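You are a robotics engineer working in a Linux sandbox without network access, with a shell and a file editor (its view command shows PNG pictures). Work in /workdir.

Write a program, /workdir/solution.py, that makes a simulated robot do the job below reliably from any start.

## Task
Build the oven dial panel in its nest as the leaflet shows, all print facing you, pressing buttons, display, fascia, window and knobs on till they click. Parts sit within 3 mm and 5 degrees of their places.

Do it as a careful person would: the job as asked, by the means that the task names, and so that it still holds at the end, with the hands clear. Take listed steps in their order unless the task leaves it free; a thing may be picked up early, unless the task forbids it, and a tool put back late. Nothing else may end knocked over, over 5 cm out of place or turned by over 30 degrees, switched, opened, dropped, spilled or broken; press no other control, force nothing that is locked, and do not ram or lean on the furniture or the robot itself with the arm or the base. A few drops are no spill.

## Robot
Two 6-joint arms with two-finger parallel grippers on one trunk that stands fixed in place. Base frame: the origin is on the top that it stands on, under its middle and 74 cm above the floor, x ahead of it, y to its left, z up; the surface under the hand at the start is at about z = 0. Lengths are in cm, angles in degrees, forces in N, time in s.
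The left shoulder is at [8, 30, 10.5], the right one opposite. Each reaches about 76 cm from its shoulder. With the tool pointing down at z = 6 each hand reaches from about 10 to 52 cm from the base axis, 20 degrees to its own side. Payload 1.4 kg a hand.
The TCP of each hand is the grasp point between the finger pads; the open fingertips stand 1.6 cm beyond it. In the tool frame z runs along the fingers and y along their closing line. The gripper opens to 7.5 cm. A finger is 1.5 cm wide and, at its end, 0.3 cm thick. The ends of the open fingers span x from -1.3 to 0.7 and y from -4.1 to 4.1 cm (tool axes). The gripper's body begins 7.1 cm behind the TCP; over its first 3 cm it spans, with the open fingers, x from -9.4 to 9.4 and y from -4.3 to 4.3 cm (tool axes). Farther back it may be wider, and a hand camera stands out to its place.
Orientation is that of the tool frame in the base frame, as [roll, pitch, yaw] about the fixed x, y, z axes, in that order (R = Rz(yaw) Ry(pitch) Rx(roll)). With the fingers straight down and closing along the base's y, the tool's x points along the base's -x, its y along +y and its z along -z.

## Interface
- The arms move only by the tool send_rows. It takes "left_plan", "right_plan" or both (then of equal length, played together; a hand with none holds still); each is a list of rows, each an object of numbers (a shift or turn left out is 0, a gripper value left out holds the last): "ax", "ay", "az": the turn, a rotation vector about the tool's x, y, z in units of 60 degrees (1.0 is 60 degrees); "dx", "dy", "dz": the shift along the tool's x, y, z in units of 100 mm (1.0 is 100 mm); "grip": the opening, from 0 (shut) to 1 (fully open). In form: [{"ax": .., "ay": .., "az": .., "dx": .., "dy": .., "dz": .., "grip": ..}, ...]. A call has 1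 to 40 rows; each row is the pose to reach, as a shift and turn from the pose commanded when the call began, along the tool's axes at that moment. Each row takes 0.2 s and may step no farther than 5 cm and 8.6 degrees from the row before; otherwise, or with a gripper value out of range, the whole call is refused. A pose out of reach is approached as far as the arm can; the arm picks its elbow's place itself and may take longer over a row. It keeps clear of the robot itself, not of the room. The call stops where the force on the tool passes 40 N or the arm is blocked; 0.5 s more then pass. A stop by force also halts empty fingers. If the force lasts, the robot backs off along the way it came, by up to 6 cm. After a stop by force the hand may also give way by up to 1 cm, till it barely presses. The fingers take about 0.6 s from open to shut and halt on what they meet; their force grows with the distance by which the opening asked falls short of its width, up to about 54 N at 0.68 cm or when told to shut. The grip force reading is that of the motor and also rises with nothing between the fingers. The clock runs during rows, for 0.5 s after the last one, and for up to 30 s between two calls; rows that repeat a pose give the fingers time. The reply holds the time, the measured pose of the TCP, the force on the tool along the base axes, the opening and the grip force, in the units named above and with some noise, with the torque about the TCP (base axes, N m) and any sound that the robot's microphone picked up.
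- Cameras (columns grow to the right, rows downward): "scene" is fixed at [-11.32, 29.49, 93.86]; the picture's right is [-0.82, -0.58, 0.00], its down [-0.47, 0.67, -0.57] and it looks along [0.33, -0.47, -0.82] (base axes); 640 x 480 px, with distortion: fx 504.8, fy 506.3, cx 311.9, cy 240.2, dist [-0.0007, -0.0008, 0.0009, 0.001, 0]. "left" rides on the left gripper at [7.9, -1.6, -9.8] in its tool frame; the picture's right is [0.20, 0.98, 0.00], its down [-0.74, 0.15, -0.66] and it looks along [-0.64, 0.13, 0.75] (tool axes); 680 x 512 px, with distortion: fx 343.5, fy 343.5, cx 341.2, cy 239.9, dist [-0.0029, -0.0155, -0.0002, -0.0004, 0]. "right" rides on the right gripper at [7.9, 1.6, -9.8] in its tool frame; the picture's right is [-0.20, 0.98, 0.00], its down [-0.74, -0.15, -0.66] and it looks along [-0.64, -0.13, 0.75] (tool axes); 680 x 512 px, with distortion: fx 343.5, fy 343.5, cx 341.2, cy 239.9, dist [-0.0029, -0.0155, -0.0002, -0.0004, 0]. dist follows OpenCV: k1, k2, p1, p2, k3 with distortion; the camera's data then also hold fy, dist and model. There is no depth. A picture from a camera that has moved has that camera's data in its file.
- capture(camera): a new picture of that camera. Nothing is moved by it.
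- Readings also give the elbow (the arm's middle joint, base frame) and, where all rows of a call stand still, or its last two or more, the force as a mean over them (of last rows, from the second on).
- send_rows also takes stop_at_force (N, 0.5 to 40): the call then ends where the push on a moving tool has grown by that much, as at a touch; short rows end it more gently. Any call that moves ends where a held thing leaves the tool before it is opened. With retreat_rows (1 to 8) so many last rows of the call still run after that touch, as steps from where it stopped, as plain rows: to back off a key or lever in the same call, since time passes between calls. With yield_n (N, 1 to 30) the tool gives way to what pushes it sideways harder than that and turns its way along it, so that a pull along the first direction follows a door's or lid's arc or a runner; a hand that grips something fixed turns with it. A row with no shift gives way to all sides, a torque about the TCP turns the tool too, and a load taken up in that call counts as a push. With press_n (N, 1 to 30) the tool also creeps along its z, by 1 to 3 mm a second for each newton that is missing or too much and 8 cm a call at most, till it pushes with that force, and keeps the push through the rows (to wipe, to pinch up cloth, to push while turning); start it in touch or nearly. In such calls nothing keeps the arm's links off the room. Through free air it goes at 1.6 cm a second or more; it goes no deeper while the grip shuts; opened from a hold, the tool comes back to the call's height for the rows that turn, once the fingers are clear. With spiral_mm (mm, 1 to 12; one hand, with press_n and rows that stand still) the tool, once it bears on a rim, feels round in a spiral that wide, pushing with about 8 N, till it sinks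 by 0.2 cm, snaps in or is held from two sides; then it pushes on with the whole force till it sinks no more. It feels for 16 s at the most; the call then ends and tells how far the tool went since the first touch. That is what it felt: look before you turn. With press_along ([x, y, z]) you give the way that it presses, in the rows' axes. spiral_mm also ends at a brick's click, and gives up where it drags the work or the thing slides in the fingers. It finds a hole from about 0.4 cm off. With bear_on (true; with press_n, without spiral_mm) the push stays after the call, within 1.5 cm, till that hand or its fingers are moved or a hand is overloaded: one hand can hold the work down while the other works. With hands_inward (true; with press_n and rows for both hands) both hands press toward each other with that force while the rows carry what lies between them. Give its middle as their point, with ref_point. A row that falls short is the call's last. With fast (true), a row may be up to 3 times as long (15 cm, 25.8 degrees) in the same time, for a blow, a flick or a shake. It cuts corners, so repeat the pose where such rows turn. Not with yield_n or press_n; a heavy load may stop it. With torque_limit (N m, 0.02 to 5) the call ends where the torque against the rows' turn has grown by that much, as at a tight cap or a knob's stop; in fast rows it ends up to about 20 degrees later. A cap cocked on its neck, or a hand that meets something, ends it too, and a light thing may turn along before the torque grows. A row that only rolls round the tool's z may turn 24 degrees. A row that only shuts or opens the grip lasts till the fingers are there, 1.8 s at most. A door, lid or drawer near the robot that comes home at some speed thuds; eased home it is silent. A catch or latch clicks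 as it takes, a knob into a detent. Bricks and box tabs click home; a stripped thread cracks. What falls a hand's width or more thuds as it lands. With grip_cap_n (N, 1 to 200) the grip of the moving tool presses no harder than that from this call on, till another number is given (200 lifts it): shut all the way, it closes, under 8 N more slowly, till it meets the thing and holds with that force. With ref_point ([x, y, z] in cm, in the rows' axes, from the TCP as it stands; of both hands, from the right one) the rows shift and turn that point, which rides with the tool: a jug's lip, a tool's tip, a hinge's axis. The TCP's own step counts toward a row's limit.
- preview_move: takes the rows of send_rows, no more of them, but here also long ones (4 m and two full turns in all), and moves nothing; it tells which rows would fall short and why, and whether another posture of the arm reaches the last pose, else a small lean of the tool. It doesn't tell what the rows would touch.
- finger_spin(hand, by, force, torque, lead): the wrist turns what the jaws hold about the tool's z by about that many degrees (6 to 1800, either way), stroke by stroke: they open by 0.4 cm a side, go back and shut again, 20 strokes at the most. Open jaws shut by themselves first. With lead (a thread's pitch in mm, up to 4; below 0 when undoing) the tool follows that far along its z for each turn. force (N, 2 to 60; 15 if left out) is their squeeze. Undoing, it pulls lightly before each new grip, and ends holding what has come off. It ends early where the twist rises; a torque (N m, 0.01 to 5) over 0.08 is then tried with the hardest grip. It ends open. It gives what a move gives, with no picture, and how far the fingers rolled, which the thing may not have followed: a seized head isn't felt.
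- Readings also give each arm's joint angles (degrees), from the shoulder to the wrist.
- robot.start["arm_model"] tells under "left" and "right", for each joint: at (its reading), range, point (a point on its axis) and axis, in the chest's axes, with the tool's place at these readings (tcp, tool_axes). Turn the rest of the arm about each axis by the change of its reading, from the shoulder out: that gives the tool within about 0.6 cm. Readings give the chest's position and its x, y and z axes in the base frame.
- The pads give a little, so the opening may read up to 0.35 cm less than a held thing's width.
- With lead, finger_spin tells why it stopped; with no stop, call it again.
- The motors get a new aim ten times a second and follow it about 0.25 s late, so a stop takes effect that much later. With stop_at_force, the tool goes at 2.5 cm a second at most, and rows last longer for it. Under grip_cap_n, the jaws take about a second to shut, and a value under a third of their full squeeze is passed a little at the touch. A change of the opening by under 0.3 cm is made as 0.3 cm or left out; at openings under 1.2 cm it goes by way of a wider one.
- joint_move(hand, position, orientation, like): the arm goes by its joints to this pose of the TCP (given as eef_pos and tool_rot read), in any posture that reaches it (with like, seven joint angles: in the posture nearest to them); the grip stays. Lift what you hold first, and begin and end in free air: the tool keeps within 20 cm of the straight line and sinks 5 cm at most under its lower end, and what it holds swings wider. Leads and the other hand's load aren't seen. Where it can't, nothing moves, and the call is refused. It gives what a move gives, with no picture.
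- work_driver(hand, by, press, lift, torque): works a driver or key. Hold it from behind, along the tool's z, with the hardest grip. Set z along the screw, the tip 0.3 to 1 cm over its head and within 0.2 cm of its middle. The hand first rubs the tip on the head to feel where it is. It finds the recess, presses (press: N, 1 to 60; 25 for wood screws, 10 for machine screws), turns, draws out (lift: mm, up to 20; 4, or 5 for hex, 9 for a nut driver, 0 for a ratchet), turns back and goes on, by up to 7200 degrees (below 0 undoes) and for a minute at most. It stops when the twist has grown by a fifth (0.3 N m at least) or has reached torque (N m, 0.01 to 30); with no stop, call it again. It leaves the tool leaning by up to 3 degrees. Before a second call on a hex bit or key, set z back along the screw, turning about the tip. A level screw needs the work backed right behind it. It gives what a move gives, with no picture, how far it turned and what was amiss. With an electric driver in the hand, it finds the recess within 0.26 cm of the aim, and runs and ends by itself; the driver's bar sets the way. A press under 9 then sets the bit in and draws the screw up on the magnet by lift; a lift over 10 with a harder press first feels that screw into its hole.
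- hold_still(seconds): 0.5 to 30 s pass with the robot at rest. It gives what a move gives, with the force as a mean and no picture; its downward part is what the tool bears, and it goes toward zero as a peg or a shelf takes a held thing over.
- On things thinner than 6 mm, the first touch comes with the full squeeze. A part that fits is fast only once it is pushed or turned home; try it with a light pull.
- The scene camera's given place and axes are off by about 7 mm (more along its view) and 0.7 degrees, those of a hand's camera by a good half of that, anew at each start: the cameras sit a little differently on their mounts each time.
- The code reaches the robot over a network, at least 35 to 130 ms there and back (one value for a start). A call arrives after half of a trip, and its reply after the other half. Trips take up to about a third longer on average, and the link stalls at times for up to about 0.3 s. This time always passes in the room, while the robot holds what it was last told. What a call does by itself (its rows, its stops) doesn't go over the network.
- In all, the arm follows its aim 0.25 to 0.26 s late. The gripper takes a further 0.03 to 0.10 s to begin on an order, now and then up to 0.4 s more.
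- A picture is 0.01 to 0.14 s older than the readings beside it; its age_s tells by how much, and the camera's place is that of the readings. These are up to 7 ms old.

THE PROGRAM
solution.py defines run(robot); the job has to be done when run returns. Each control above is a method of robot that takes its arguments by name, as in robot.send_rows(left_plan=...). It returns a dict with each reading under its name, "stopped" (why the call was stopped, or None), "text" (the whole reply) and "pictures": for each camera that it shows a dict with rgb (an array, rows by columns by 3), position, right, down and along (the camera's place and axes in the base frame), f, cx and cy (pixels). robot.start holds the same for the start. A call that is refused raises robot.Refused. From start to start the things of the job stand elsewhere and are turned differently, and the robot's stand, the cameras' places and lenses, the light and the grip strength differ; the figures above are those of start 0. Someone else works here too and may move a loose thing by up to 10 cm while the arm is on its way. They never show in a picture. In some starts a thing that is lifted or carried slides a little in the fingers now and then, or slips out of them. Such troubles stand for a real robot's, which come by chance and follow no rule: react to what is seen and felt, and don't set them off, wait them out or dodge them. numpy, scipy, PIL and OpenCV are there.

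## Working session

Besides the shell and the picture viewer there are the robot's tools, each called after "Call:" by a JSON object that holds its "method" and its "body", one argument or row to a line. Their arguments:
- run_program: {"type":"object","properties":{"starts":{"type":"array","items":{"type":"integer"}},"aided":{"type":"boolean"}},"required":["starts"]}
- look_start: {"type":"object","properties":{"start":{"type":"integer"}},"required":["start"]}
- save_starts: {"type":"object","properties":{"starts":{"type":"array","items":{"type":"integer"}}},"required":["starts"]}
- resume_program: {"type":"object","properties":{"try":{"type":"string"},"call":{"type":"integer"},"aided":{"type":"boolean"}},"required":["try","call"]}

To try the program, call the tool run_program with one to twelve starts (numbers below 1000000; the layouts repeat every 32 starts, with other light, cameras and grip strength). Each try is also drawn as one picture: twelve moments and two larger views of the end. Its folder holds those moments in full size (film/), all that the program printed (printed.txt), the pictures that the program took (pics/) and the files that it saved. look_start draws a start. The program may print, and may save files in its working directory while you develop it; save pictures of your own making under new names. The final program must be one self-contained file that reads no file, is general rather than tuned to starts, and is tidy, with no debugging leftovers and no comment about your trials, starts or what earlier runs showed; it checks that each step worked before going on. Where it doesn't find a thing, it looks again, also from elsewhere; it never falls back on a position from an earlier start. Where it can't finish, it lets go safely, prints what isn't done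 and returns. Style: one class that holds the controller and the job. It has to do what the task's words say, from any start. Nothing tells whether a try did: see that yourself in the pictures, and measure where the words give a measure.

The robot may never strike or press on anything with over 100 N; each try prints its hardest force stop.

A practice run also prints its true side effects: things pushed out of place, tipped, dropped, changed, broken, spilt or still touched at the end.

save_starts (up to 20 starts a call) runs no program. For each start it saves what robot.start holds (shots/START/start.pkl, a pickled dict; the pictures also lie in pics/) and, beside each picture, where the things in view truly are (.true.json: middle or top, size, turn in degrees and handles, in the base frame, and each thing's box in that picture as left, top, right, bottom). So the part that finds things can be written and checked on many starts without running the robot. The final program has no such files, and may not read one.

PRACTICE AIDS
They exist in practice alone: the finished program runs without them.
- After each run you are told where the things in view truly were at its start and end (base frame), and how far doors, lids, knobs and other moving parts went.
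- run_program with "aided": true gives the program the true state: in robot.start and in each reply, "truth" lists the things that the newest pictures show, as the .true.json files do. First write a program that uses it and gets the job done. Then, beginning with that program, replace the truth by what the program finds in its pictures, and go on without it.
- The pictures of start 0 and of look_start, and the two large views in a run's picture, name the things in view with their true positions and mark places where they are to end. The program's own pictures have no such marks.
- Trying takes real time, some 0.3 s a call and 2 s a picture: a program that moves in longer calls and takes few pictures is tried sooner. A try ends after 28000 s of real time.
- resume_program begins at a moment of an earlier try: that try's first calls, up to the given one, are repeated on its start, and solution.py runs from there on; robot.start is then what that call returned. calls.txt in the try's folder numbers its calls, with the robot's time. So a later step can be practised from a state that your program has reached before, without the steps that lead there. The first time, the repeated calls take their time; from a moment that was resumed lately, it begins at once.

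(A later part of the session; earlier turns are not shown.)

```bash
cd /workdir && cat src/d_vision.py
```

```text
# ---------------------------------------------------------------- measuring in a picture

def project(view, points):
    """Pixels of points given in the camera's frame; NaN for those far outside the view."""
    depth = np.where(points[..., 2] > 0.5, points[..., 2], np.nan)
    x, y = points[..., 0] / depth, points[..., 1] / depth
    r2 = x * x + y * y
    r2 = np.where(r2 < 3.0, r2, np.nan)
    k1, k2, p1, p2, k3 = view.dist
    radial = 1 + r2 * (k1 + r2 * (k2 + r2 * k3))
    return np.stack([view.cx + view.fx * (x * radial + 2 * p1 * x * y + p2 * (r2 + 2 * x * x)),
                     view.cy + view.fy * (y * radial + p1 * (r2 + 2 * y * y) + 2 * p2 * x * y)], -1)


def sample(image, pixels, how=cv2.INTER_LINEAR):
    return cv2.remap(image, np.nan_to_num(pixels, nan=-9.0).astype(np.float32), None, how)


def tone(rgb):
    """Colour as (a third of log brightness, red against green, blue against green)."""
    red, green, blue = np.moveaxis(np.log(np.asarray(rgb, np.float32) + 14), -1, 0)
    return np.stack([(red + green + blue) / 9, red - green, blue - green], -1)


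def make_view(picture, gains=None):
    """A picture, balanced so that the table top has its usual colour; a first balance comes from the grey gripper."""
    rgb = picture["rgb"].astype(np.float32)
    if gains is None:
        gains = GRIPPER / np.median(rgb[-50:, 280:400], axis=(0, 1))
    few = rgb[::4, ::4].reshape(-1, 3)
    light, red, blue = (tone(few * gains) - tone(TABLE)).T
    table = few[(np.hypot(red, blue) < 0.14) & (abs(light) < 0.25)]
    if len(table) > 600:
        gains = TABLE / np.median(table, axis=0)
    rgb = cv2.GaussianBlur(rgb * np.float32(gains), (0, 0), 0.6)
    return Record(rgb=rgb, gains=gains, free=np.ones(rgb.shape[:2], np.uint8), fx=picture["f"],
                  fy=picture.get("fy", picture["f"]), cx=picture["cx"], cy=picture["cy"],
                  dist=np.asarray(picture.get("dist", np.zeros(5)), float))


def find_edges(view, seen, pose, reach):
    """For each sample, the steps in colour that lie within `reach` pixels across its edge."""
    pixels = project(view, apply(pose, seen.points))
    along = project(view, apply(pose, seen.points + 0.01 * seen.along)) - pixels
    normals = unit(along)[:, ::-1] * [1, -1]
    across = project(view, apply(pose, seen.points + 0.01 * seen.across)) - pixels
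    normals *= np.sign(np.sum(normals * across, 1, keepdims=True))
    usable = np.flatnonzero(np.isfinite(normals).all(1) & (sample(view.free, pixels[None], cv2.INTER_NEAREST)[0] > 0))
    if len(usable) < 4:
        return None
    pixels, normals = pixels[usable], normals[usable]
    step = 0.5 if reach < 6 else 1.0
    offsets, gap = np.arange(-reach - 2, reach + 2.01, step), int(1 / step)
    line = pixels[:, None] + normals[:, None] * offsets[None, :, None]
    profile = sum(sample(view.rgb, line + k * normals[:, None, ::-1] * [1, -1]) for k in (-1, 0, 1)) / 3
    slope = np.linalg.norm(profile[:, 3 * gap:-gap] - profile[:, gap:-3 * gap], axis=2)
    tones, offsets = tone(profile), offsets[2 * gap:-2 * gap]
    before, after = tones[:, :-4 * gap], tones[:, 4 * gap:]
    inner, outer = tone(seen.inner[usable])[:, None], tone(seen.outer[usable])[:, None]
    wanted = np.where(np.isnan(outer), (before + after) / 2, outer) - inner
    agreement = np.nan_to_num(np.sum(unit(after - before) * unit(wanted), 2), nan=1.0)
    agreement = np.clip(np.where(np.isnan(outer[..., 0]), agreement * 5, agreement * 2 - 0.3), 0, 1)
    left, middle, right = slope[:, :-2], slope[:, 1:-1], slope[:, 2:]
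    peak = (middle > left) & (middle >= right)
    peak &= sample(view.free, line[:, 2 * gap + 1:-2 * gap - 1], cv2.INTER_NEAREST) > 0
    strength = peak * agreement[:, 1:-1] * middle ** 2 / (middle ** 2 + 14.0 ** 2)
    place = offsets[1:-1] + step * 0.5 * (left - right) / np.minimum(left - 2 * middle + right, -1e-6)
    best = np.argsort(-strength, 1)[:, :4]
    return Record(usable=usable, points=seen.points[usable], pixels=pixels, normals=normals,
                  place=np.take_along_axis(np.where(peak, place, 0), best, 1),
                  strength=np.take_along_axis(strength, best, 1))


def match(view, found, pose, width):
    """Distance from each sample to its likeliest step, and that step's weight."""
    moved_by = np.sum((project(view, apply(pose, found.points)) - found.pixels) * found.normals, 1)
    gaps = found.place - np.nan_to_num(moved_by, nan=99.0)[:, None]
    weights = found.strength / (1 + (gaps / width) ** 2) ** 2
    rows, best = np.arange(len(gaps)), weights.argmax(1)
    return gaps[rows, best], weights[rows, best]


def slopes(view, found, pose):
    """Pixels that each sample moves across its edge per unit twist of the shape."""
    points = apply(pose, found.points)
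    gain = found.normals * [view.fx, view.fy] / points[:, 2:]
    push = np.column_stack([gain, -np.sum(gain * points[:, :2], 1) / points[:, 2]]) @ pose[:3, :3]
    return np.hstack([push, np.radians(np.cross(found.points, push))])


def fit(view, shape, guess, doubt, reaches=(10, 5, 3), start=None):
    """The shape's pose in the camera's frame, from a guess and its covariance `doubt`.

    The result also holds what the picture tells of the pose, and the share and number of samples that lie on an edge.
    """
    pose, prior = guess if start is None else start, np.linalg.inv(doubt)
    for reach in reaches:
        seen = visible_edges(shape, inverse(pose)[:3, 3])
        found = find_edges(view, seen, pose, reach) if len(seen.index) else None
        if found is None:
            return Record(pose=guess, share=0.0, count=0.0, merit=0.0, information=np.zeros((6, 6)))
        for width in reach * np.array([0.8, 0.6, 0.45, 0.35, 0.3]):
            gaps, weights = match(view, found, pose, width)
            slope = slopes(view, found, pose)
            weighted = slope.T * weights / max(1.0, width / 2) ** 2
            information = weighted @ slope
            pull = weighted @ gaps - prior @ to_twist(inverse(guess) @ pose)
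            pose = pose @ to_pose(np.linalg.solve(information + prior, pull))
    # Long edges fit anywhere along their length, so the samples that fix that place have half the say.
    weights, lengthwise = match(view, found, pose, 1.6)[1], slope[:, 0] ** 2
    lengthwise += 4 * np.mean(np.sum(slope[:, :2] ** 2, 1)) / len(slope)
    share = np.sqrt(weights.mean() * np.average(weights, weights=lengthwise))
    return Record(pose=pose, information=information, share=share, count=share * len(weights),
                  merit=share ** 2 * len(weights), found=found)


def fit_widely(view, shape, guess, doubt):
    """As fit, but tried from enough starts to cover the doubt."""
    points = visible_edges(shape, inverse(guess)[:3, 3]).points
    pixels = project(view, apply(guess, points))
    shown = sample(view.free, pixels[None], cv2.INTER_NEAREST)[0] > 0 if len(points) else []
    if np.sum(shown) < 4:
        return fit(view, shape, guess, doubt)
    root = np.linalg.cholesky(doubt)
    moves = [(project(view, apply(guess @ to_pose(0.01 * twist), points)) - pixels)[shown].ravel() for twist in root.T]
    ways, sizes, _ = np.linalg.svd(np.nan_to_num(moves) / (0.01 * np.sqrt(np.sum(shown))), full_matrices=False)
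    steps = [np.arange(-n, n + 1) * 14 / max(size, 1.0)
             for size, most in zip(sizes, (4, 3, 1)) for n in [min(most, int(size / 6))]]
    starts = [guess @ to_pose(root @ ways[:, :3] @ step) for step in product(*steps)]
    if len(starts) > 3:
        starts = [guess, *sorted(starts, key=lambda start: -fit(view, shape, guess, doubt, (10,), start).merit)[:3]]
    reaches = (12, 6, 3) if sizes[0] > 2.5 else (7, 4, 3)
    return max((fit(view, shape, guess, doubt, reaches, start) for start in starts), key=lambda f: f.merit)


def polish(view, shape, guess, doubt, best, effort):
    """Refits from random poses near a poor fit, half of them turned back toward the guess, to leave wrong edges."""
    chance, prior = np.random.default_rng(0), np.linalg.inv(doubt)
    for tries, (pixels, back) in enumerate(cycle(product((3, 6, 12), (0, 1)))):
        if best.share < 0.2 or tries >= effort * (0.8 - best.share):
            return best
        slope = slopes(view, best.found, best.pose)
        leverage = slope.T @ slope / len(slope)
        if pixels < 3 * np.sqrt(np.trace(leverage @ doubt)):
            twist = np.linalg.cholesky(np.linalg.inv(prior + 3 * leverage / pixels ** 2)) @ chance.normal(size=6)
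            twist[2:] += back * chance.uniform() * to_twist(inverse(best.pose) @ guess)[2:]
            other = fit(view, shape, guess, doubt, (pixels + 1, 3), best.pose @ to_pose(twist))
            best = other if other.merit > 1.04 * best.merit else best


def fit_well(view, shape, guess, doubt):
    return polish(view, shape, guess, doubt, fit_widely(view, shape, guess, doubt), 80)


def box_corners(kind, margin=0.0):
    x, y = kind.length / 2 + margin, kind.width / 2 + margin
    return np.array(list(product((-x, x), (-y, y), (kind.low, kind.high))))


def likeness(tones, colours):
    """How near tones come to one of the colours; hue counts more than saturation."""
    best = 0.0
    for light, *chroma in tone(colours):
        (red, blue), strength = unit(np.add(chroma, 1e-4)), np.hypot(*chroma)
        scales = [[1 / 0.15, 0, 0], np.divide([0, red, blue], 0.16 + 0.17 * strength), np.divide([0, -blue, red], 0.16)]
        gaps = (tones - np.float32([light, *chroma])) @ np.float32(scales).T
        best = np.maximum(best, np.exp(-0.5 * np.sum(gaps ** 2, -1)))
    return best


def spot(view, camera, kind, free):
    """Level poses, with scores, where a thing's colours fill its outline and the ground shows round it.

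    `free` is 0 where not to look, and 2 on what the thing may lie on.
    """
    scale = np.clip(10 / kind.width, 1.5, 5.0)
    x, y = np.meshgrid(np.arange(max(camera[0, 3] - 55, -5), 72, 1 / scale),
                       np.arange(camera[1, 3] - 55, camera[1, 3] + 55, 1 / scale))
    level = np.full(x.shape, kind.raised[0] - kind.low + kind.face)
    pixels = project(view, apply(inverse(camera), np.dstack([x, y, level])))
    free, tones = sample(free, pixels, cv2.INTER_NEAREST), tone(sample(view.rgb, pixels))
    near = np.min([np.hypot(x - at[0], y - at[1]) for at in SHOULDER.values()], 0) < 68
    body = likeness(tones, kind.colours)
    ground = np.maximum(likeness(tones, [TABLE]), np.where(free == 2, 1.0, 0.45) * (1 - body))
    layers = [ground - 0.35, body - 0.25] + ([likeness(tones, kind.core[2]) - 0.25] if kind.core else [])
    size = int((np.hypot(kind.length, kind.width) / 2 + 2) * scale)
    u, v = np.meshgrid(*[np.arange(-size, size + 1) / scale] * 2)
    yaws, scores = [0] if kind.round else np.arange(0, 180, 5 if kind.length > 10 else 15), []
    for yaw in np.radians(yaws):
        along, across = abs(u * np.cos(yaw) + v * np.sin(yaw)), abs(v * np.cos(yaw) - u * np.sin(yaw))
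        out = np.maximum(along - kind.length / 2, across - kind.width / 2)
        out = np.hypot(u, v) - kind.width / 2 if kind.round else out
        core = (along < kind.core[0] / 2) & (across < kind.core[1] / 2) if kind.core else np.False_
        zones = (out > 0.4) & (out < 1.4), (out < 0) & ~core, core
        means = [cv2.filter2D(np.float32(layer * (free > 0)), -1, np.float32(zone / zone.sum()),
                              borderType=cv2.BORDER_CONSTANT) for layer, zone in zip(layers, zones)]
        scores.append(np.prod(np.maximum(means, 0), 0) ** (1 / len(means)) / 0.7)
    best, which, found = np.max(scores, 0) * near, np.argmax(scores, 0), []
    for _ in range(3):
        i = np.unravel_index(best.argmax(), best.shape)
        if best[i] > 0.25:
            found.append((best[i], shift(x[i], y[i], kind.raised[0] - kind.low) @ turn(Z, yaws[which[i]])))
        best[np.hypot(x - x[i], y - y[i]) < max(kind.width, 1.5)] = 0
    return found


# The outlines of a finger (y from its pad outward), of the two carriages and of the gripper's body.
FINGER = np.array([[0.7, 2.4, -7.4], [0.7, 2.4, -5.16], [-5.15, 0.2, -3.68], [0.7, 0.0, -7.4], [-5.15, 0.2, -7.4],
                   [0.68, 0.76, -1.25], [0.68, 0.0, -1.25], [-2.95, 0.0, -1.25]])
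FINGER_END = np.array([[0.68, 0.76, -1.25], [0.68, 0.0, -1.25], [-2.95, 0.0, -1.25], [0.68, 0.38, 0.95],
                       [0.7, 0.12, 1.4], [0.7, 0.0, 1.4], [0.33, 0.03, 1.6], [-0.75, 0.0, 1.2]])
CARRIAGES = (np.array(list(product((-3.0, 1.1), (-3.7, 2.4), (-9.5, -6.6)))),
             np.array(list(product((-9.0, -2.0), (-3.7, 2.4), (-9.5, -6.6)))))
BODY = np.array(list(product((-9.0, 0.5), (-4.6, 4.6), (-14.0, -7.2))))


def cover(view, free, points, margin, value=0):
    """Fills the convex outline of points in the camera's frame."""
    if points[:, 2].max() < 1:
        return
    pixels = points[:, :2] / np.maximum(points[:, 2:], 0.3) * [view.fx, view.fy] + [view.cx, view.cy]
    exact = project(view, points)
    hull = cv2.convexHull(np.where(np.isnan(exact), pixels, exact).round().astype(np.int32))
    cv2.fillConvexPoly(free, hull, value)
    cv2.polylines(free, [hull], True, value, 2 * margin + 1)


def blanked(view, kind, pose):
    """The view less the pixels that a thing hides; its pose is in the camera's frame."""
    outline = circle(0, 0, kind.width, 12) if kind.round else rectangle(0, 0, kind.length, kind.width)
    free = np.ones_like(view.free)
    cover(view, free, apply(pose, [(x, y, z) for x, y in outline for z in (kind.low, min(kind.high, 1.1))]), 3)
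    if kind.opening:
        cover(view, free, apply(pose, [(x, y, 0) for x, y in rectangle(0, 0, *kind.opening) * 0.9]), 0, 1)
    return Record(**{**vars(view), "free": free * view.free})


def cover_gripper(view, hand, mount, opening, margin=3):
    """Marks the pixels that the gripper fills; `mount` is the camera's pose in the tool's frame."""
    near = 1 if hand == "left" else -1
    pieces = [(FINGER, 1), (FINGER, -1), (FINGER_END, 1), (FINGER_END, -1), (CARRIAGES[0], near),
              (CARRIAGES[1], -near)]
    for points, side in pieces:
        cover(view, view.free, apply(inverse(mount), (points + [0, opening / 2, 0]) * [1, side, 1]), margin)
    cover(view, view.free, apply(inverse(mount), BODY), margin)
```

```bash
cd /workdir && cat src/e_map.py
```

```text
# ---------------------------------------------------------------- the controller and the job

HANDS = ("left", "right")
HOME = np.array([0.0, 25.0, 75.0, 80.0, 0.0, 0.0])
OFFSETS = spread(0.8, 0.8, 1.4, 2.8, 1.6, 2.5)
DRIFT = spread(0.2, 0.3, 0.3, 0.5, 0.35, 0.3)
BACKLASH = np.array([0.19, 0.0, 0.0, 0.1, 0.07, 0.0])  # between a joint's reading and its link
PLAY = np.array([0.29, 0.1, 0.52, 0.44, 0.39, 0.37])  # by which friction holds a joint short of its command
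STIFFNESS = np.radians([80.0, 80.0, 80.0, 10.0, 10.0, 10.0])  # N m a degree
TIPS = np.array([0.0, 0.0, 1.2])
SWEEPS = (((8, 72, 85, -26, 90), (-55, -25, 5, 35, 65)), ((8, 72, 85, 26, -90), (-85, -60, -35, -10, 15, 40)),
          ((10, 65, 85, 0, 0), (-80, -55, -30, -5, 20, 45, 70)))
SEARCH = ((0, 0), (0, 0), (0.14, 0), (-0.14, 0), (0, 0.12), (0, -0.12), (0.28, 0), (-0.28, 0),
          *product((0.17, -0.17), repeat=2))
RUBS = [min(1, i / 10, (33 - i) / 4) * np.array([5.5 * np.cos(i * np.pi / 4), 5.5 * np.sin(i * np.pi / 4),
                                                 0.32 * np.sin(i * 0.55)]) for i in range(1, 33)]
ROW_KEYS, ROW_UNITS = ("dx", "dy", "dz", "ax", "ay", "az"), (10, 10, 10, 60, 60, 60)
NEARBY = (6, 8, 12, 20, 20, 25)  # postures that differ by less are likely to meet the same obstacle
FIXTURES = [*block(circle(-2, 0, 17, 8), 0, 90, ANY, show="").solids,
            *(block(circle(*at[:2], 12, 8), 0, 16, ANY, show="").solids[0] for at in SHOULDER.values()),
            *(bulk(*at[:2], 8, 21, 0, 0.6).solids[0] for at in SHOULDER.values())]
WRIST_POINTS = [*product((4, 9.8), (-3, 3), (-10.4, -4.4)), *product((-3.5, 3.5), (-3.5, 3.5), (3,))]
FOREARM_POINTS = [(x, y, z) for x in (5, 11, 17) for y in (-3, 3) for z in (3, 9)]
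LOW_THINGS = bulk(0, 0, 400, 400, -9, 2.0).solids  # what may lie anywhere on the table


def sag(q):
    """By how much the arm's weight bends it at the shoulder, more than at home."""
    return np.array([0, 0.65 * (np.sin(np.radians(q[1])) - np.sin(np.radians(HOME[1]))), 0, 0, 0, 0])


def cheapest(options):
    return min(filter(None, options), key=lambda option: option.cost, default=None)


class Hitch(Exception):
    """Something didn't go as planned."""


class PanelBuilder:
    """Finds the parts, keeps track of them and of the arms' true places, and builds the panel.

    One Kalman filter holds the pose of each thing and the errors of each arm's readings: offsets of
    the joints, a drift of them that changes with the posture, and a shift of the whole arm.
    """

    def __init__(self, robot):
        self.robot, self.reply = robot, robot.start
        self.things = [Record(name=name, kind=kind, shape=kind.shape, pose=None, seat=None, last=None, moves=0)
                       for name, kind in KINDS.items() for _ in range(kind.count)]
        for i, thing in enumerate(self.things):
            thing.slot = slice(30 + 6 * i, 36 + 6 * i)
        self.named = {thing.name: thing for thing in self.things}
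        self.nest, self.board = self.named["nest"], self.named["board"]
        self.nest.seat = np.eye(4)
        self.steps, self.snapped, self.refuted = list(STEPS), False, []
        self.doubt = np.zeros((self.things[-1].slot.stop,) * 2)
        self.arms = [self.make_arm(hand, 15 * i) for i, hand in enumerate(HANDS)]

    def make_arm(self, hand, first):
        aim, picture = read_tool(self.reply, hand), self.reply["pictures"][hand]
        q, mount = joints_for(hand, aim), inverse(aim) @ read_camera(picture)
        arm = Record(hand=hand, aim=aim, command=q, joints=q, links=q, seen_at=q, slack=np.zeros((2, 6)),
                     given_mount=mount, mount=mount, gains=make_view(picture).gains, errors=np.zeros(15),
                     slot=slice(first, first + 15), drift=slice(first + 6, first + 12),
                     opening=self.reply[hand + "_gripper_width"], grip=1.0, held=None, parked=True, adrift=False,
                     leaning=False, barred=[])
        # The errors nearly cancel at the tool's home.
        mix = np.eye(15)
        mix[12:, :6] = -(adjoint(shift(*-tool_pose(hand, HOME)[:3, 3])) @ joint_twists(joint_frames(hand, HOME)))[:3]
        self.doubt[arm.slot, arm.slot] = mix @ block_diag(OFFSETS, DRIFT, spread(0.4, 0.4, 0.4)) @ mix.T
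        arm.surprise = mix @ block_diag(OFFSETS / 8, DRIFT, spread(0.3, 0.3, 0.3)) @ mix.T
        return arm

    # ------------------------------------------------------------ knowing where things are

    def known(self, *but):
        return [thing for thing in self.things if thing.pose is not None and all(thing is not other for other in but)]

    def loose(self, *but):
        return [thing for thing in self.known(*but) if thing.kind.grips and thing.seat is None]

    @staticmethod
    def frames(arm, links):
        """The true frames of the joints and the tool at these readings."""
        base, true = shift(*arm.errors[12:]), links + sag(links) + arm.errors[:6] + arm.errors[6:12]
        return [base @ frame for frame in joint_frames(arm.hand, true)]

    def tool(self, arm, links=None):
        return self.frames(arm, arm.links if links is None else links)[-1]

    @staticmethod
    def links_for(arm, pose, margin=3.0):
        """The readings at which the tool truly has this pose, or None if it is out of reach."""
        true = joints_for(arm.hand, shift(*-arm.errors[12:]) @ pose)
        q = true - arm.errors[:6] - arm.errors[6:12]
        q -= sag(q - sag(q))
        within = (np.minimum(q, true) > JOINT_LOW + margin) & (q < JOINT_HIGH - margin)
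        return q if within.all() else None

    def camera(self, shot):
        return self.tool(shot.arm, shot.links) @ shot.arm.mount

    def make_shot(self, arm, picture):
        joints = joints_for(arm.hand, read_camera(picture) @ inverse(arm.given_mount))
        view = make_view(picture, arm.gains)
        arm.gains = view.gains
        cover_gripper(view, arm.hand, arm.mount, arm.opening)
        return Record(arm=arm, view=view, links=np.clip(arm.links, joints - BACKLASH, joints + BACKLASH))

    def find_mount(self, arm, picture):
        """Measures where the camera truly sits, from the outline of the open fingers."""
        guess = inverse(arm.given_mount)
        lever = adjoint(arm.given_mount)
        result = fit_widely(make_view(picture, arm.gains), finger_shape(arm.opening), guess,
                            lever @ spread(0.22, 0.22, 0.42, 0.3, 0.3, 0.3) @ lever.T)
        arm.mount = inverse(result.pose)
        return result.share

    def attend(self, shot):
        """Lets the arm's drift change with the posture of this shot."""
        arm = shot.arm
        keep = np.exp(-np.linalg.norm(shot.links - arm.seen_at) / 40)
        arm.seen_at = shot.links
        arm.errors[6:12] *= keep
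        self.doubt[arm.drift] *= keep
        self.doubt[:, arm.drift] *= keep
        self.doubt[arm.drift, arm.drift] += (1 - keep ** 2) * DRIFT

    def relation(self, arm, links, thing):
        """How the filter's errors move a thing relative to the hand, in the thing's frame."""
        slope = np.zeros((6, len(self.doubt)))
        slope[:, thing.slot] = np.eye(6)
        twists = joint_twists(self.frames(arm, links))
        slope[:, arm.slot] = -np.hstack([twists, twists, np.eye(6, 3)])
        return adjoint(inverse(thing.pose)) @ slope

    def expect(self, shot, thing):
        slope = self.relation(shot.arm, shot.links, thing)
        doubt = slope @ self.doubt @ slope.T + spread(0.015, 0.015, 0.03, 0.2, 0.1, 0.05)
        return Record(pose=inverse(self.camera(shot)) @ thing.pose, slope=slope, doubt=doubt)

    def learn(self, expected, result):
        """Updates the filter with a fit. The samples of a fit err together, so they count for less."""
        prior, information = np.linalg.inv(expected.doubt), result.information / 4
        pull = (prior + result.information) @ to_twist(inverse(expected.pose) @ result.pose) / 4
        after = np.linalg.inv(prior + information)
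        gain = self.doubt @ expected.slope.T @ prior
        step = gain @ after @ pull
        self.doubt -= gain @ (expected.doubt - after) @ gain.T
        self.doubt = (self.doubt + self.doubt.T) / 2
        for arm in self.arms:
            arm.errors += step[arm.slot]
        for thing in self.known():
            thing.pose = thing.pose @ to_pose(adjoint(inverse(thing.pose)) @ step[thing.slot])

    def put(self, thing, pose, doubt, base=None):
        """Starts a thing's record afresh; its doubt is counted from its base, if it has one."""
        self.doubt[thing.slot] = self.doubt[base.slot] if base else 0
        self.doubt[:, thing.slot] = self.doubt[:, base.slot] if base else 0
        thing.pose = pose
        self.loosen(thing, doubt)

    def loosen(self, thing, doubt):
        self.doubt[thing.slot, thing.slot] += adjoint(thing.pose) @ doubt @ adjoint(thing.pose).T

    def view_for(self, shot, thing):
        """A shot's view less the loose parts that may hide a thing."""
        view, eye = shot.view, inverse(self.camera(shot))
        for other in self.loose(thing):
            if thing.name in GROUND + other.kind.lies_on or thing.seat is not None:
                view = blanked(view, other.kind, eye @ other.pose)
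        return view

    def measure(self, shot, thing):
        """Fits a thing where it is expected. True if it is there, False if not, None if it can't be seen."""
        arm, view, expected = shot.arm, self.view_for(shot, thing), self.expect(shot, thing)
        result = fit_well(view, thing.shape, expected.pose, expected.doubt)
        if thing is self.nest and 0 < result.share < 0.6:  # the filter may be too sure of the arm
            slope = expected.slope[:, arm.slot]
            other = fit_well(view, thing.shape, expected.pose, expected.doubt + slope @ arm.surprise @ slope.T)
            if other.share > 0.5 and other.count > max(1.3 * result.count, 150):
                self.doubt[arm.slot, arm.slot] += arm.surprise
                expected, result = self.expect(shot, thing), other
                self.surprised(shot, other)  # DEV
        thing.result = result  # DEV
        if result.count < result.share * 25 or not result.count:
            return None
        if result.share < 0.42:
            return False
        self.learn(expected, result)
        return True

    @staticmethod
    def lookalikes(kind):
        """Turns that leave a thing's outline much as it is."""
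        flips = [turn(Z, yaw) for yaw in (0, 180)[:1 + kind.keyed]]
        if not (kind.fallen and kind.upsets):
            return flips
        turns = [turn(X, angle) for angle in (0, 90, 180, 270)]
        turns += [turn(Z, yaw) @ turn(X, 90) for yaw in range(30, 360, 30) if kind.round and yaw != 180]
        return [shift(z=kind.low / 2) @ turned @ shift(z=-kind.low / 2) @ flip for turned in turns for flip in flips]

    def seek(self, shot, thing, pose, wide, effort):
        """Fits a thing within about `wide` of a pose, whichever way round. The filter stays as it is."""
        kind, view, camera, tasks = thing.kind, self.view_for(shot, thing), self.camera(shot), []
        yaw = 0.1 if kind.round else kind.leans[1] if kind.fallen else 4.0 if kind.length > 10 else 10.0
        own = spread(wide * (1.5 if kind.length > 10 else 1.0), wide, wide if kind.fallen else 0.01, *kind.leans, yaw)
        for turned in self.lookalikes(kind):
            trial = Record(pose=pose @ turned, slot=thing.slot)
            if thing.name in ("nest", "rest") and trial.pose[0, 1] < 0:  # these face the robot
                continue
            slope = self.relation(shot.arm, shot.links, trial)[:, :30]
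            slope[:2] = 0
            up = unit((camera - trial.pose)[:3, 3]) @ trial.pose[:3, :3] if kind.fallen else Z
            up = np.append(up, np.zeros(3)) * kind.raised[1]
            task = view, thing.shape, inverse(camera) @ trial.pose, own + np.outer(up, up) + slope @ self.doubt[:30, :30] @ slope.T
            fits = [fit_widely(view, thing.shape, task[2] @ turn(X, lean), task[3])
                    for lean in ((0, -22, 22) if thing.name == "display" else (0,))]
            tasks.append((*task, max(fits, key=lambda f: f.merit)))
        results = [polish(*task, effort) for task in sorted(tasks, key=lambda task: -task[-1].merit)[:4]]
        # The display's pins make it lean toward its lower edge.
        slant = 0.6 * (thing.name == "display" and not kind.fallen)
        return max(results, key=lambda result: result.merit * (1 + slant * min(0, (camera @ result.pose)[2, 1])))

    def ground(self, x, y):
        """The height of what a part would stand on at this place."""
        heights = np.arange(0.025, 6, 0.05)
        solids = self.obstacles(self.named["leaflet"], *self.loose())
        inside = distances(np.column_stack([np.tile([x, y], (len(heights), 1)), heights]), solids) < 0
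        return heights[inside].max(initial=-0.025) + 0.025

    def accept(self, shot, thing, result):
        """Enters a fit as the thing's new place: flat on the ground if that fits as well."""
        kind, pose = thing.kind, self.camera(shot) @ result.pose
        stance = min([kind.stances[0], *kind.upsets], key=lambda stance: lean_of(pose @ inverse(stance)))
        seen, lever = pose @ inverse(stance), adjoint(inverse(stance))
        (x, y), yaw = seen[:2, 3], 0.1 if kind.round and abs(stance[2, 2]) > 0.5 else 40
        flat = self.ground(x, y) if kind.length < 10 else 0.0, 0.03, np.divide(kind.leans, 15)
        for height, rise, leans in (flat, (*kind.raised, kind.leans))[not kind.flat:]:
            self.put(thing, shift(x, y, height) @ turn(Z, yaw_of(seen)) @ stance,
                     lever @ spread(20, 20, rise, *leans, yaw) @ lever.T)
            expected = self.expect(shot, thing)
            task = self.view_for(shot, thing), thing.shape, expected.pose, expected.doubt
            again = polish(*task, fit(*task, (6, 4, 3), result.pose), 50)
            if again.merit > 0.72 * result.merit:
                break
        self.learn(expected, again)

    def unclaimed(self, shot, kind):
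        """Where to look for a kind of thing in a shot: not on known things, but for those that it may lie on."""
        free, eye = np.ones_like(shot.view.free), inverse(self.camera(shot))
        for other in self.known():
            corners = np.maximum(apply(other.pose, box_corners(other.kind)), [-999, -999, 0])
            cover(shot.view, free, apply(eye, corners), 0, 2 * (other.name in kind.lies_on))
        return free * shot.view.free

    def find(self, thing, shots, wary=False):
        """Searches shots for a thing whose place is unknown. If wary, a faint likeness from afar is only a hint."""
        kind, finds = thing.kind, []
        for looks in [kind] + [Record(**{**vars(kind), **kind.askew})] if kind.askew else [kind]:
            spots = [(colour, pose, shot) for shot in shots
                     for colour, pose in spot(shot.view, self.camera(shot), looks, self.unclaimed(shot, kind))]
            for colour, pose, shot in sorted(spots, key=lambda s: -s[0])[:12]:
                trust = 0.4 ** sum(name == thing.name and np.hypot(*(at - pose[:2, 3])) < 1.5 for name, at in self.refuted)
                far = np.linalg.norm((self.camera(shot) - pose)[:3, 3]) > 27
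                bar = (0.17 if kind.length < 10 else 0.12) * (1.7 if wary and far else 1.0)
                if all(colour * trust * 0.8 / bar > other.rank for other in finds):
                    result = self.seek(shot, thing, pose, 0.3 + kind.length / 20, 30 if far else 100)
                    score = colour * result.share ** 2 / bar
                    finds.append(Record(score=score, rank=score * trust, shot=shot, result=result, at=pose[:3, 3]))
                    finds[-1].colour, finds[-1].share = colour, result.share  # DEV
        finds.sort(key=lambda find: -find.rank)
        thing.best = Record(colour=finds[0].colour, share=finds[0].share) if finds else Record(colour=0, share=0)  # DEV
        if finds and finds[0].score > 1:
            self.attend(finds[0].shot)
            self.accept(finds[0].shot, thing, finds[0].result)
            for shot in shots:
                if shot is not finds[0].shot:
                    self.attend(shot)
                    self.measure(shot, thing)
        return [find.at for i, find in enumerate(finds) if all(np.linalg.norm(find.at - other.at) > 5 for other in finds[:i])]

    def find_leaflet(self, thing, shots):
        """Searches for the leaflet by its lower part: paper inside its edges, the table outside."""
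        kind, lean = thing.kind, turn(X, 60)
        rim = [((x, 0), (0, -1)) for x in np.linspace(-17, 17, 12)]
        rim += [((side * kind.length / 2, y), (side, 0)) for side in (-1, 1) for y in (1, 3, 5, 7)]
        offsets = np.array([-2.2, -1.2, -0.4, 0.4, 1.2, 2.2])
        points = np.array([(*(np.array(at) + offset * np.array(out)), 0) for at, out in rim for offset in offsets])
        points = np.maximum(apply(lean, points), [-999, -999, 0])
        poses = np.array([shift(x, y) @ turn(Z, yaw) for x in np.arange(14, 32) + self.nest.pose[0, 3] - 4
                          for y in np.arange(-15, 15.1, 1.2) + self.nest.pose[1, 3] for yaw in range(-108, -71, 3)])
        points, scores = points @ poses[:, :3, :3].transpose(0, 2, 1) + poses[:, None, :3, 3], 0
        for shot in shots:
            tones = tone(shot.view.rgb)
            paper = np.float32((likeness(tones, kind.colours) - likeness(tones, [TABLE])) * shot.view.free)
            seen = sample(paper, project(shot.view, apply(inverse(self.camera(shot)), points)))
            scores = scores - seen @ np.sign(np.tile(offsets, len(rim)))
        thing.best = Record(colour=scores.max() / 100, share=0)  # DEV
        if scores.max() > 20:
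            self.put(thing, poses[scores.argmax()] @ lean @ shift(y=kind.width / 2), np.zeros((6, 6)))
```

```bash
cd /workdir && cat src/f_move.py
```

```text
    # ------------------------------------------------------------ moving

    def note(self, arm, reply):
        arm.joints = joints_for(arm.hand, read_tool(reply, arm.hand))
        arm.links = np.clip(arm.links, arm.joints - BACKLASH, arm.joints + BACKLASH)
        arm.opening = reply[arm.hand + "_gripper_width"]
        self.reply = reply
        self.snapped |= any(line.startswith("heard") and ("snap" in line or "click" in line)
                            for line in reply["text"].splitlines())

    def send(self, arm, rows, opening=None, may_stop=False):
        """Plays a list of joint commands, in calls that each turn the tool by less than half a turn."""
        if opening is not None:
            arm.grip = float(np.clip(opening / 7.5, 0, 1))
        while rows:
            twists = [to_twist(inverse(arm.aim) @ tool_pose(arm.hand, q)) for q in rows[:40]]
            twists = list(takewhile(lambda twist: np.linalg.norm(twist[3:]) < 150, twists))
            batch, rows = rows[:len(twists)], rows[len(twists):]
            plan = [dict(zip(ROW_KEYS, (twist / ROW_UNITS).tolist()), grip=arm.grip) for twist in twists]
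            reply = self.robot.send_rows(**{arm.hand + "_plan": plan})
            for q in batch:
                arm.links = np.clip(arm.links, q - 1.0, q + 1.0)
            self.note(arm, reply)
            stop = reply["stopped"] or next((key for key in reply if "out of reach" in key), None)
            arm.command = arm.joints if stop else batch[-1]
            arm.aim = tool_pose(arm.hand, arm.command)
            arm.adrift |= bool(stop)
            if arm.held and arm.opening < arm.held.squeezed - 0.45:
                thing, arm.held = arm.held, None
                thing.last = apply(self.tool(arm), thing.grasp[:3, 3]) * [1, 1, 0]
                raise Hitch("the %s slipped out of the fingers" % thing.name)
            leant, arm.leaning = arm.leaning, "leant on" in reply["text"]
            if stop and may_stop:
                return
            if stop or arm.leaning and not leant:
                arm.barred.append(batch[-1])
                raise Hitch("the arm met something: %s" % (stop or "it leant on it"))

    @staticmethod
    def along(postures):
        """Joint commands from the first posture through the others, in steps that a row may take."""
        rows = []
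        for start, goal in zip(postures, postures[1:]):
            move = goal - start
            way = np.abs(move) @ [0.9, 0.9, 0.8, 0.42, 0.3, 0.08]
            angle = np.abs([move[0], move[1:4].sum(), move[4], move[5]]).sum()
            rows += list(np.linspace(start, goal, int(max(way / 4.0, angle / 8.0)) + 2)[1:])
        return rows

    def lead(self, arm, way):
        """By how much commands have to run ahead for the joints to move this way."""
        radius = np.hypot(*(joint_frames(arm.hand, arm.joints)[3][:2, 3] - SHOULDER[arm.hand][:2]))
        play = PLAY + BACKLASH + np.array([0, 0.0165 * radius, 0, 0, 0, 0]) + np.where(way > 0, *arm.slack)
        return np.sign(way) * play

    def resync(self, arm):
        """After a stop the commanded pose is known only roughly; a move by joints sets it exactly."""
        reply = self.robot.joint_move(hand=arm.hand, position=arm.aim[:3, 3].tolist(),
                                      orientation=Rotation.from_matrix(arm.aim[:3, :3]).as_euler("xyz", True).tolist(),
                                      like=self.reply[arm.hand + "_joint angles"])
        self.note(arm, reply)
        arm.adrift = False

    def steer(self, arm, path, moving):
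        """Moves some joints along a path. One that falls short gets more lead next time, one that overshoots less."""
        move = path[-1] - arm.links
        rows = [np.where(moving, links + self.lead(arm, move), arm.joints) for links in path]
        self.send(arm, self.along([arm.command, *rows, rows[-1]]))
        short = moving * np.sign(move) * (path[-1] + np.sign(move) * BACKLASH - arm.joints)
        arm.slack = np.clip(arm.slack + np.array([move > 0, move < 0]) * np.clip(0.6 * short, -0.2, 0.3), -0.4, 0.8)

    def glide(self, arm, goal, step=0.6):
        """Moves the tool along a straight line."""
        start = self.tool(arm)
        twist = to_twist(inverse(start) @ goal)
        count = int(max(np.linalg.norm(twist[:3]) / step, np.linalg.norm(twist[3:]) / 4)) + 1
        path = [self.links_for(arm, start @ to_pose(twist * (i + 1) / count), -1.0) for i in range(count)]
        if any(links is None for links in path):
            raise Hitch("a straight move is out of reach")
        self.steer(arm, path, abs(path[-1] - arm.links) > 0.1)

    def settle(self, arm, goal, point, half_length, tolerance):
        """Brings a point of the tool to its place by small moves of as few joints as will do; returns their number."""
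        weights = np.array([1, 1, 0.5, 0.04, 0.04, max(0.02, np.radians(half_length))])
        for moves in range(8):
            frames = self.frames(arm, arm.links)
            at = apply(frames[-1], point)
            error = weights * np.append(apply(goal, point) - at, to_twist(goal @ inverse(frames[-1]))[3:])
            if np.linalg.norm(error) < tolerance:
                break
            slope, options = weights[:, None] * (adjoint(shift(*-at)) @ joint_twists(frames)), []
            for moving in map(np.array, list(product((False, True), repeat=6))[1:]):
                move = np.linalg.lstsq(slope * moving, error, rcond=1e-6)[0]
                left = np.sum((slope @ move - error) ** 2) + np.sum((0.09 * slope * moving) ** 2)
                options.append((left, move, moving))
            _, move, moving = min(options, key=lambda option: option[0])
            self.steer(arm, [arm.links + move], moving)
        return moves

    def push(self, arm, goal, point, force, rubs=()):
        """Commands a pose of the tool, and beyond it as far as gives a downward force at a point of the tool.

        Each of the `rubs` adds a force along x and y and a torque (N m) about z, for one row.
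        """
        links = self.posture(arm, goal)
        frames = self.frames(arm, links)
        slope = adjoint(shift(*-apply(frames[-1], point))) @ joint_twists(frames)
        loads = np.array([(x, y, -force, 0, 0, torque) for x, y, torque in ((0, 0, 0), *rubs, (0, 0, 0))])
        beyond = np.hstack([np.degrees(loads[:, :3] / 100), loads[:, 3:]]) @ slope / STIFFNESS
        commands = [links + some + self.lead(arm, some) * np.minimum(abs(some), 1) for some in beyond]
        self.send(arm, self.along([*np.linspace(arm.command, commands[0], 4), *commands[1:], commands[-1]]),
                  may_stop=True)

    def ease(self, arm):
        """Takes the push off. What remains of it bends the arm a little."""
        self.send(arm, self.along([*np.linspace(arm.command, arm.joints, 4), arm.joints]))
        self.send(arm, [arm.joints] * 2)
        self.doubt[arm.drift, arm.drift] += DRIFT / 3

    def set_fingers(self, arm, opening):
        self.send(arm, [arm.command] * 4, opening)

    @staticmethod
    def hand_points(opening):
        """Points on the outside of the gripper and its camera, in the tool's frame."""
        finger = np.array([[0.33, 0.03, 1.6], [0.33, 0.2, 1.55], [-0.75, 0.03, 1.2], [-0.75, 0.25, 1.2], [0.7, 0.03, 1.35],
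                           [0.7, 0.38, 0.95], [0.7, 0.55, 0], [-1.3, 0.3, 0.6], [-1.9, 0.03, -0.1], [-1.9, 0.4, -0.1],
                           [0.7, 0.76, -1.25], [-3, 0.3, -1.25], [0.7, 1.6, -3.2], [-5.15, 0.3, -3.7], [0.7, 2.4, -5.2],
                           [-8, 2.4, -6.6], [-3, 2.4, -6.6]]) + [0, opening / 2, 0]
        body = [*product((-9.4, -4, 1), (-4.6, 0, 4.6), (-7.1,)), *product((6.5, 9.5), (-4, 4), (-8.3,)),
                *product((11,), (-4, 4), (-10.1,)), *product((-9.4, -1), (-3, 3), (-13, -18))]
        return np.vstack([finger, finger * [1, -1, 1], body])

    def arm_points(self, arm, links, points):
        """Where points of the tool, and those of the wrist and the forearm, are in a posture."""
        frames = self.frames(arm, links)
        return np.vstack([apply(frames[-1], points), apply(frames[3], WRIST_POINTS), apply(frames[2], FOREARM_POINTS)])

    @staticmethod
    def outline_points(kind):
        """Points round the foot of a thing, in its own frame."""
        if kind.round:
            return np.column_stack([circle(0, 0, kind.width, 8), np.full(8, kind.low)])
        xs = np.linspace(-kind.length / 2, kind.length / 2, int(kind.length / 2) + 2)
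        return np.array(list(product(xs, (-kind.width / 2, 0, kind.width / 2), (kind.low,))))

    def obstacles(self, *but):
        solids = list(FIXTURES)
        for thing in self.known(*but):
            solids += moved(plain(thing.kind.shape), thing.pose).solids
        return solids

    def clearance(self, arm, links, points, solids):
        """The least distance of the arm, with these points of its tool, from the table and the solids."""
        points = self.arm_points(arm, links, points)
        return min(distances(points, solids).min(), points[:, 2].min())

    @staticmethod
    def elbow_room(arm, tool):
        """How much nearer the hand may come to either shoulder before the robot holds it off."""
        gaps = []
        for hand, shoulder in SHOULDER.items():
            point, radius, top = ((0, 0, -8), 12.6, 16) if hand == arm.hand else ((-4.4, 0, -10), 17.0, 45)
            x, y, z = apply(tool, point) - [*shoulder[:2], top]
            gaps.append(np.linalg.norm([x, y, max(z, 0)]) - radius)
        return min(gaps)

    def raised(self, arm, links, height):
        """A posture with the tool higher, and drawn in where that is out of reach."""
        pose = self.tool(arm, links)
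        inward = unit(np.append(SHOULDER[arm.hand][:2] - pose[:2, 3], 0))
        options = (self.links_for(arm, shift(*(height * (Z + back * inward))) @ pose, 0.0) for back in (0, 0.25, 0.5, 1, 2))
        return next((option for option in options if option is not None), links)

    def rise(self, arm, height):
        self.glide(arm, self.tool(arm, self.raised(arm, arm.links, height)))

    def routes(self, arm, start, goal, clear):
        """Postures to pass on the way from one to another: direct, higher, and then by ever wider detours."""
        yield []
        for height in (1.5, 3, 5, 7):
            yield [self.raised(arm, start, height), self.raised(arm, goal, height)]
        chance = np.random.default_rng(0)
        for width in np.linspace(0.2, 1.5, 400):
            up, down = (self.raised(arm, q, chance.uniform(1, 7)) for q in (start, goal))
            shares = np.sort(chance.uniform(0, 1, (chance.integers(1, 3), 1)), 0)
            noise = width * (chance.normal(0, 1, (len(shares), 6)) * [10, 20, 20, 12, 12, 40] - [0, 20, 0, 0, 0, 0])
            noise[:, 3] -= noise[:, 1] + noise[:, 2]
            vias = np.clip(up + shares * (down - up) + noise, np.maximum(JOINT_LOW + 3, [-180, -30, 25, -90, -90, -180]),
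                           np.minimum(JOINT_HIGH - 3, 140))
            if all(map(clear, vias)):
                yield [up, *vias, down]

    def travel(self, arm, goal, opening=None):
        """Goes to a posture by the first route that keeps clear of everything."""
        for other in self.arms:
            if other is not arm and not other.parked:
                self.park(other)
        if arm.adrift:
            self.resync(arm)
        points = self.hand_points(arm.opening if opening is None else max(opening, arm.opening))
        if arm.held:
            points = np.vstack([points, apply(arm.held.grasp, self.outline_points(arm.held.kind))])
        solids, start, best = self.obstacles() + LOW_THINGS, arm.command, (-np.inf, None)
        ends = np.array([self.tool(arm, q)[:3, 3] for q in (start, goal)])
        tight = np.array([self.clearance(arm, q, points, solids) for q in (start, goal)])
        for route in self.routes(arm, start, goal, lambda q: self.clearance(arm, q, points, solids) > 3):
            rows = self.along([start, *np.repeat([*route, goal], 2, 0)])
            poses = np.array([self.tool(arm, q) for q in rows])
            needed = np.minimum(3, (tight - 0.4 + np.linalg.norm(poses[:, None, :3, 3] - ends, axis=2) / 5).min(1))
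            spare = min(self.clearance(arm, q, points, solids) - gap for q, gap in zip(rows, needed))
            room = [self.elbow_room(arm, pose) for pose in poses]
            spare = min(spare, min(room) - min(0, room[0], room[-1]) + 0.5)
            best = max(best, (spare, rows), key=lambda option: option[0])
            if spare > 0:
                break
        if best[0] < -1.5:
            raise Hitch("no clear route")
        arm.parked, arm.slack = False, arm.slack / 2
        self.spare = best[0]  # DEV
        self.send(arm, best[1] + [goal], opening)

    def park(self, arm):
        side = 1 if arm.hand == "left" else -1
        others = [other for other in self.arms if other is not arm]
        was, others[0].parked = others[0].parked, True
        self.travel(arm, np.array([40.0 * side, -10, 88, 85, 0, 0]))
        arm.parked, others[0].parked = True, was
```

```bash
cd /workdir && cat src/g_plan.py
```

```text
    # ------------------------------------------------------------ looking

    def shoot(self, arm):
        shot = self.make_shot(arm, self.robot.capture(camera=arm.hand)["pictures"][arm.hand])
        self.attend(shot)
        return shot

    def look(self, arm):
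        """Takes a picture and lets the landmarks in it tell where the hand is."""
        shot = self.shoot(arm)
        if arm.held:
            self.measure_held(shot)
            shot.view = blanked(shot.view, arm.held.kind, inverse(arm.mount) @ arm.held.grasp)
        marks = [thing for thing in self.known() if thing.name in GROUND or thing is self.board and thing.seat is not None]
        shot.shows = [thing.name for thing in marks if self.measure(shot, thing)]
        return shot

    @staticmethod
    def measure_held(shot):
        """Measures how the part sits in the fingers, and whether it has slid there."""
        arm, thing = shot.arm, shot.arm.held
        guess = inverse(arm.mount) @ thing.taken
        result = fit_widely(shot.view, thing.kind.carried, guess, thing.taken_doubt)
        slid = fit_well(shot.view, thing.kind.carried, guess, thing.slid_doubt)
        thing.result, thing.slid = result, slid  # DEV
        if slid.share > 0.5 and slid.count > 1.2 * result.count + 3:
            thing.taken = thing.grasp = arm.mount @ slid.pose
        elif result.share > 0.3:
            thing.grasp = arm.mount @ result.pose

    def sweep(self, posture, azimuths):
        """Pictures of the table from high above, with each arm in turn."""
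        shots = []
        for arm in self.arms:
            side = np.array([1, 1, 1, 1, 1, 1] if arm.hand == "right" else [-1, 1, 1, 1, -1, -1])
            for azimuth in azimuths:
                goal = side * [azimuth, *posture]
                arm.parked = False
                self.send(arm, self.along([arm.command, goal, goal, goal]), 0.0)
                shots.append(self.shoot(arm))
            self.park(arm)
        return shots

    def look_closer(self, point):
        """A picture of a place on the table from near by, or None if no arm gets there."""
        solids, points = self.obstacles(), self.hand_points(0.0)
        for arm in sorted(self.arms, key=lambda arm: np.linalg.norm(SHOULDER[arm.hand] - point)):
            azimuth = yaw_of(np.outer(point - SHOULDER[arm.hand], X))
            for lean, roll, back in product((0, 15, 30, 45), (90, -90, 0), (11, 16)):
                pose = shift(*point) @ turn(Z, azimuth) @ turn(Y, -lean) @ turn(Z, roll) @ DOWN @ shift(z=-back)
                links = self.links_for(arm, pose)
                if links is not None and self.clearance(arm, links, points, solids) > 3:
                    self.travel(arm, links, 0.0)
                    return self.look(arm)
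        return None

    def search(self, shots, wary):
        """Searches shots for what is missing, and looks closer where it seems to be and where it was.

        If wary, a thing that lies flat waits till what it may lie on is found.
        """
        for thing in self.things:
            needs = ["nest", *(thing.kind.lies_on if wary and thing.kind.flat else ())]
            if thing.pose is not None or any(self.named[name].pose is None for name in needs if name != thing.name):
                continue
            if thing.name == "leaflet":
                self.find_leaflet(thing, shots)
                continue
            hints = self.find(thing, shots, wary and thing is not self.nest)
            for point in [*hints[:1], thing.last, *hints[1:3]] if self.named["leaflet"].pose is not None else ():
                shot = thing.pose is None and point is not None and self.look_closer(point)
                if shot:
                    shots.append(shot)
                    self.find(thing, [shot])

    def survey(self):
        """Finds afresh all that isn't in the panel, looking from more places while something is missing."""
        shots = []
        for sweep in SWEEPS:
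            self.clear_hands()
            shots += self.sweep(*sweep)
            if sweep is SWEEPS[0]:
                for thing in self.known(self.named["leaflet"]):
                    if thing.seat is None:
                        thing.last, thing.pose = thing.pose[:3, 3], None
                for shot in shots if self.nest.pose is not None else ():
                    self.attend(shot)
                    self.measure(shot, self.nest)
            self.search(shots, sweep is not SWEEPS[-1])
            if len(self.known()) == len(self.things):
                return

    # ------------------------------------------------------------ choosing how to take and place a part

    def seat_of(self, step):
        """Where a step's part belongs. The fascia has to fit both the plate and the board's buttons."""
        board = self.nest.pose if self.board.seat is None else self.board.pose @ inverse(self.board.seat)
        share = 1.0 if step.base == "board" else 0.5 if step.name == "fascia" else 0.0
        return self.nest.pose @ to_pose(share * to_twist(inverse(self.nest.pose) @ board)) @ step.seat

    def hover_height(self, thing, step):
        """How far above its seat a part is clear of the panel."""
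        top = max(other.seat[2, 3] + other.kind.high for other in self.things if other.seat is not None)
        over = top + 1.0 - step.seat[2, 3] - thing.kind.low if thing.kind.length > 10 else 0
        return max(over, thing.kind.entry + 2.0)

    def hold_cost(self, arm, tool, points, solids, lift):
        """What speaks against a pose of the tool, or None if the arm can't come down to it."""
        links, above = self.links_for(arm, tool), self.links_for(arm, shift(z=lift) @ tool)
        if links is None or above is None:
            return None
        room, points = self.elbow_room(arm, tool), self.arm_points(arm, links, points)
        gap, lowest = min(distances(points + up * Z, solids).min() for up in (0, 1.5, 3)), points[:, 2].min()
        if gap < 0.03 or lowest < -0.25 or room < 0:
            return None
        barred = sum(np.all(abs(q - some) < NEARBY) for q in arm.barred for some in (links, above))
        return (3 * max(0, 0.5 - gap) + 4 * max(0, 0.1 - lowest) + max(0, 55 - links[2]) / 20
                + max(0, links[2] - 130) / 15 + max(0, abs(links[5]) - 100) / 15 + abs(links[5]) / 400
                + (lean_of(tool @ DOWN) / 40) ** 2 + max(0, 2.5 - room) / 2 + 5 * barred)

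    def best_turn(self, arm, thing, pose, grip, solids, wider=1.5, step=15, lift=3.0):
        """The cheapest of a thing's equal poses at which an arm can hold it so, with its cost, or None."""
        points = np.vstack([self.hand_points(min(grip.width + more, 7.5)) for more in (0, wider)])
        turns = [turn(Z, yaw) for yaw in range(0, 360, step if thing.kind.round else 360 if thing.kind.keyed else 180)]
        costs = (self.hold_cost(arm, pose @ turned @ grip.pose, points, solids, lift) for turned in turns)
        return cheapest(Record(arm=arm, grip=grip, pose=pose, turn=turned, cost=cost)
                        for turned, cost in zip(turns, costs) if cost is not None)

    def picks(self, thing):
        solids = self.obstacles(thing)
        found = (self.best_turn(arm, thing, thing.pose, grip, solids)
                 for arm, grip in product(self.arms, thing.kind.grips))
        return sorted(filter(None, found), key=lambda pick: pick.cost + pick.grip.cost)

    def seatings(self, thing, step):
        """The ways to hold a part at its seat, by arm and grip."""
        solids = self.obstacles(thing, *self.on_nest())
        found = (self.best_turn(arm, thing, self.seat_of(step), grip, solids, 0.5, 90, self.hover_height(thing, step))
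                 for arm, grip in product(self.arms, thing.kind.grips) if grip.tilt <= 15 and not grip.skew)
        ways = list(filter(None, found))
        for way in ways:  # a stretched arm can't make fine moves
            way.cost += max(0, 72 - self.posture(way.arm, way.pose @ way.turn @ way.grip.pose)[2]) / 4
        return ways

    def direct(self, thing, pose, seatings):
        """The cheapest way to take a part from a pose and seat it with the same grip, or None."""
        solids, options = self.obstacles(thing), []
        for place in seatings:
            pick = self.best_turn(place.arm, thing, pose, place.grip, solids)
            if pick:
                options.append(Record(thing=thing, pick=pick, place=place, seats=True,
                                      cost=pick.cost + place.cost + 2 * place.grip.cost))
        return cheapest(options)

    def free_spots(self, thing, near):
        """Places on the bare table with room round them, those nearest to some points first."""
        kind, (x, y) = thing.kind, self.nest.pose[:2, 3]
        poses = [shift(x + dx, y + dy) @ turn(Z, yaw) for dx in range(-15, 19, 3) for dy in range(-39, 40, 3)
                 for yaw in ([0] if kind.round else range(0, 360, 30))]
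        poses.sort(key=lambda pose: sum(np.sum((pose[:2, 3] - at[:2]) ** 2) for at in near))
        solids, points = self.obstacles(thing), self.outline_points(kind) * [1, 1, 0] + [0, 0, 0.15]
        solids = [planes[abs(planes[:, 2]) < 0.9] for planes in solids]
        return (pose for pose in poses if distances(apply(pose, points), solids).min() > 3.0)

    def detour(self, thing, picks):
        """The cheapest way to set a part down where it can then be taken for its seat, or None."""
        if not picks:
            return None
        seatings = self.seatings(thing, next(step for step in self.steps if step.name == thing.name))
        near = [SHOULDER[way.arm.hand] + 22 * X for way in (cheapest(seatings), picks[0]) if way]
        solids, options, resting = self.obstacles(thing), [], thing.kind.stances[0]
        for ground in islice(self.free_spots(thing, near), 400):
            for pick, stance in product(picks[:6], thing.kind.stances):
                place = self.best_turn(pick.arm, thing, ground @ stance, pick.grip, solids, 1.0, 30)
                if place:
                    onward = self.direct(thing, ground @ resting, seatings)
                    cost = 2 + 4 * thing.moves + pick.cost + pick.grip.cost + place.cost + (onward.cost if onward else 99)
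                    options.append(Record(thing=thing, pick=pick, place=place, seats=False, cost=cost))
                    break
            if sum(option.cost < 99 for option in options) >= (4 if thing.kind.round else 20):
                break
        return cheapest(options)

    def near(self, thing, margin, above=-1.0):
        """The loose parts whose foot comes within a margin of a thing's outline and is higher than its own."""
        kind = thing.kind
        solids = moved(bulk(0, 0, kind.length + 2 * margin, kind.width + 2 * margin, kind.low + above, 20),
                       thing.pose).solids
        return [other for other in self.loose(thing)
                if distances(apply(other.pose, self.outline_points(other.kind)), solids).min() < 0]

    def on_nest(self):
        return self.near(self.nest, 0.8)

    def plan(self, step):
        """What to do next for a step: seat its part, or set it or what is in the way down elsewhere."""
        parts = [thing for thing in self.loose() if thing.name == step.name]
        if not parts:
            raise Hitch("the %s wasn't found" % step.name)
        ways = [self.detour(other, self.picks(other)) for thing in self.on_nest() or parts if thing.kind.length > 10
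                for other in self.near(thing, 0.0, 0.5)]
        if not any(ways):
            ways = [self.detour(thing, self.picks(thing)) for thing in self.on_nest()]
        if not any(ways):
            ways = [self.direct(thing, thing.pose, self.seatings(thing, step)) for thing in parts]
            if not any(way and way.cost < 4 for way in ways):
                ways += [self.detour(thing, self.picks(thing)) for thing in parts]
        if not any(ways):
            ways = [self.detour(other, self.picks(other)) for other in self.near(parts[0], 3.0)]
        if not any(ways):
            raise Hitch("there is no way to take the %s" % step.name)
        return cheapest(ways)
```

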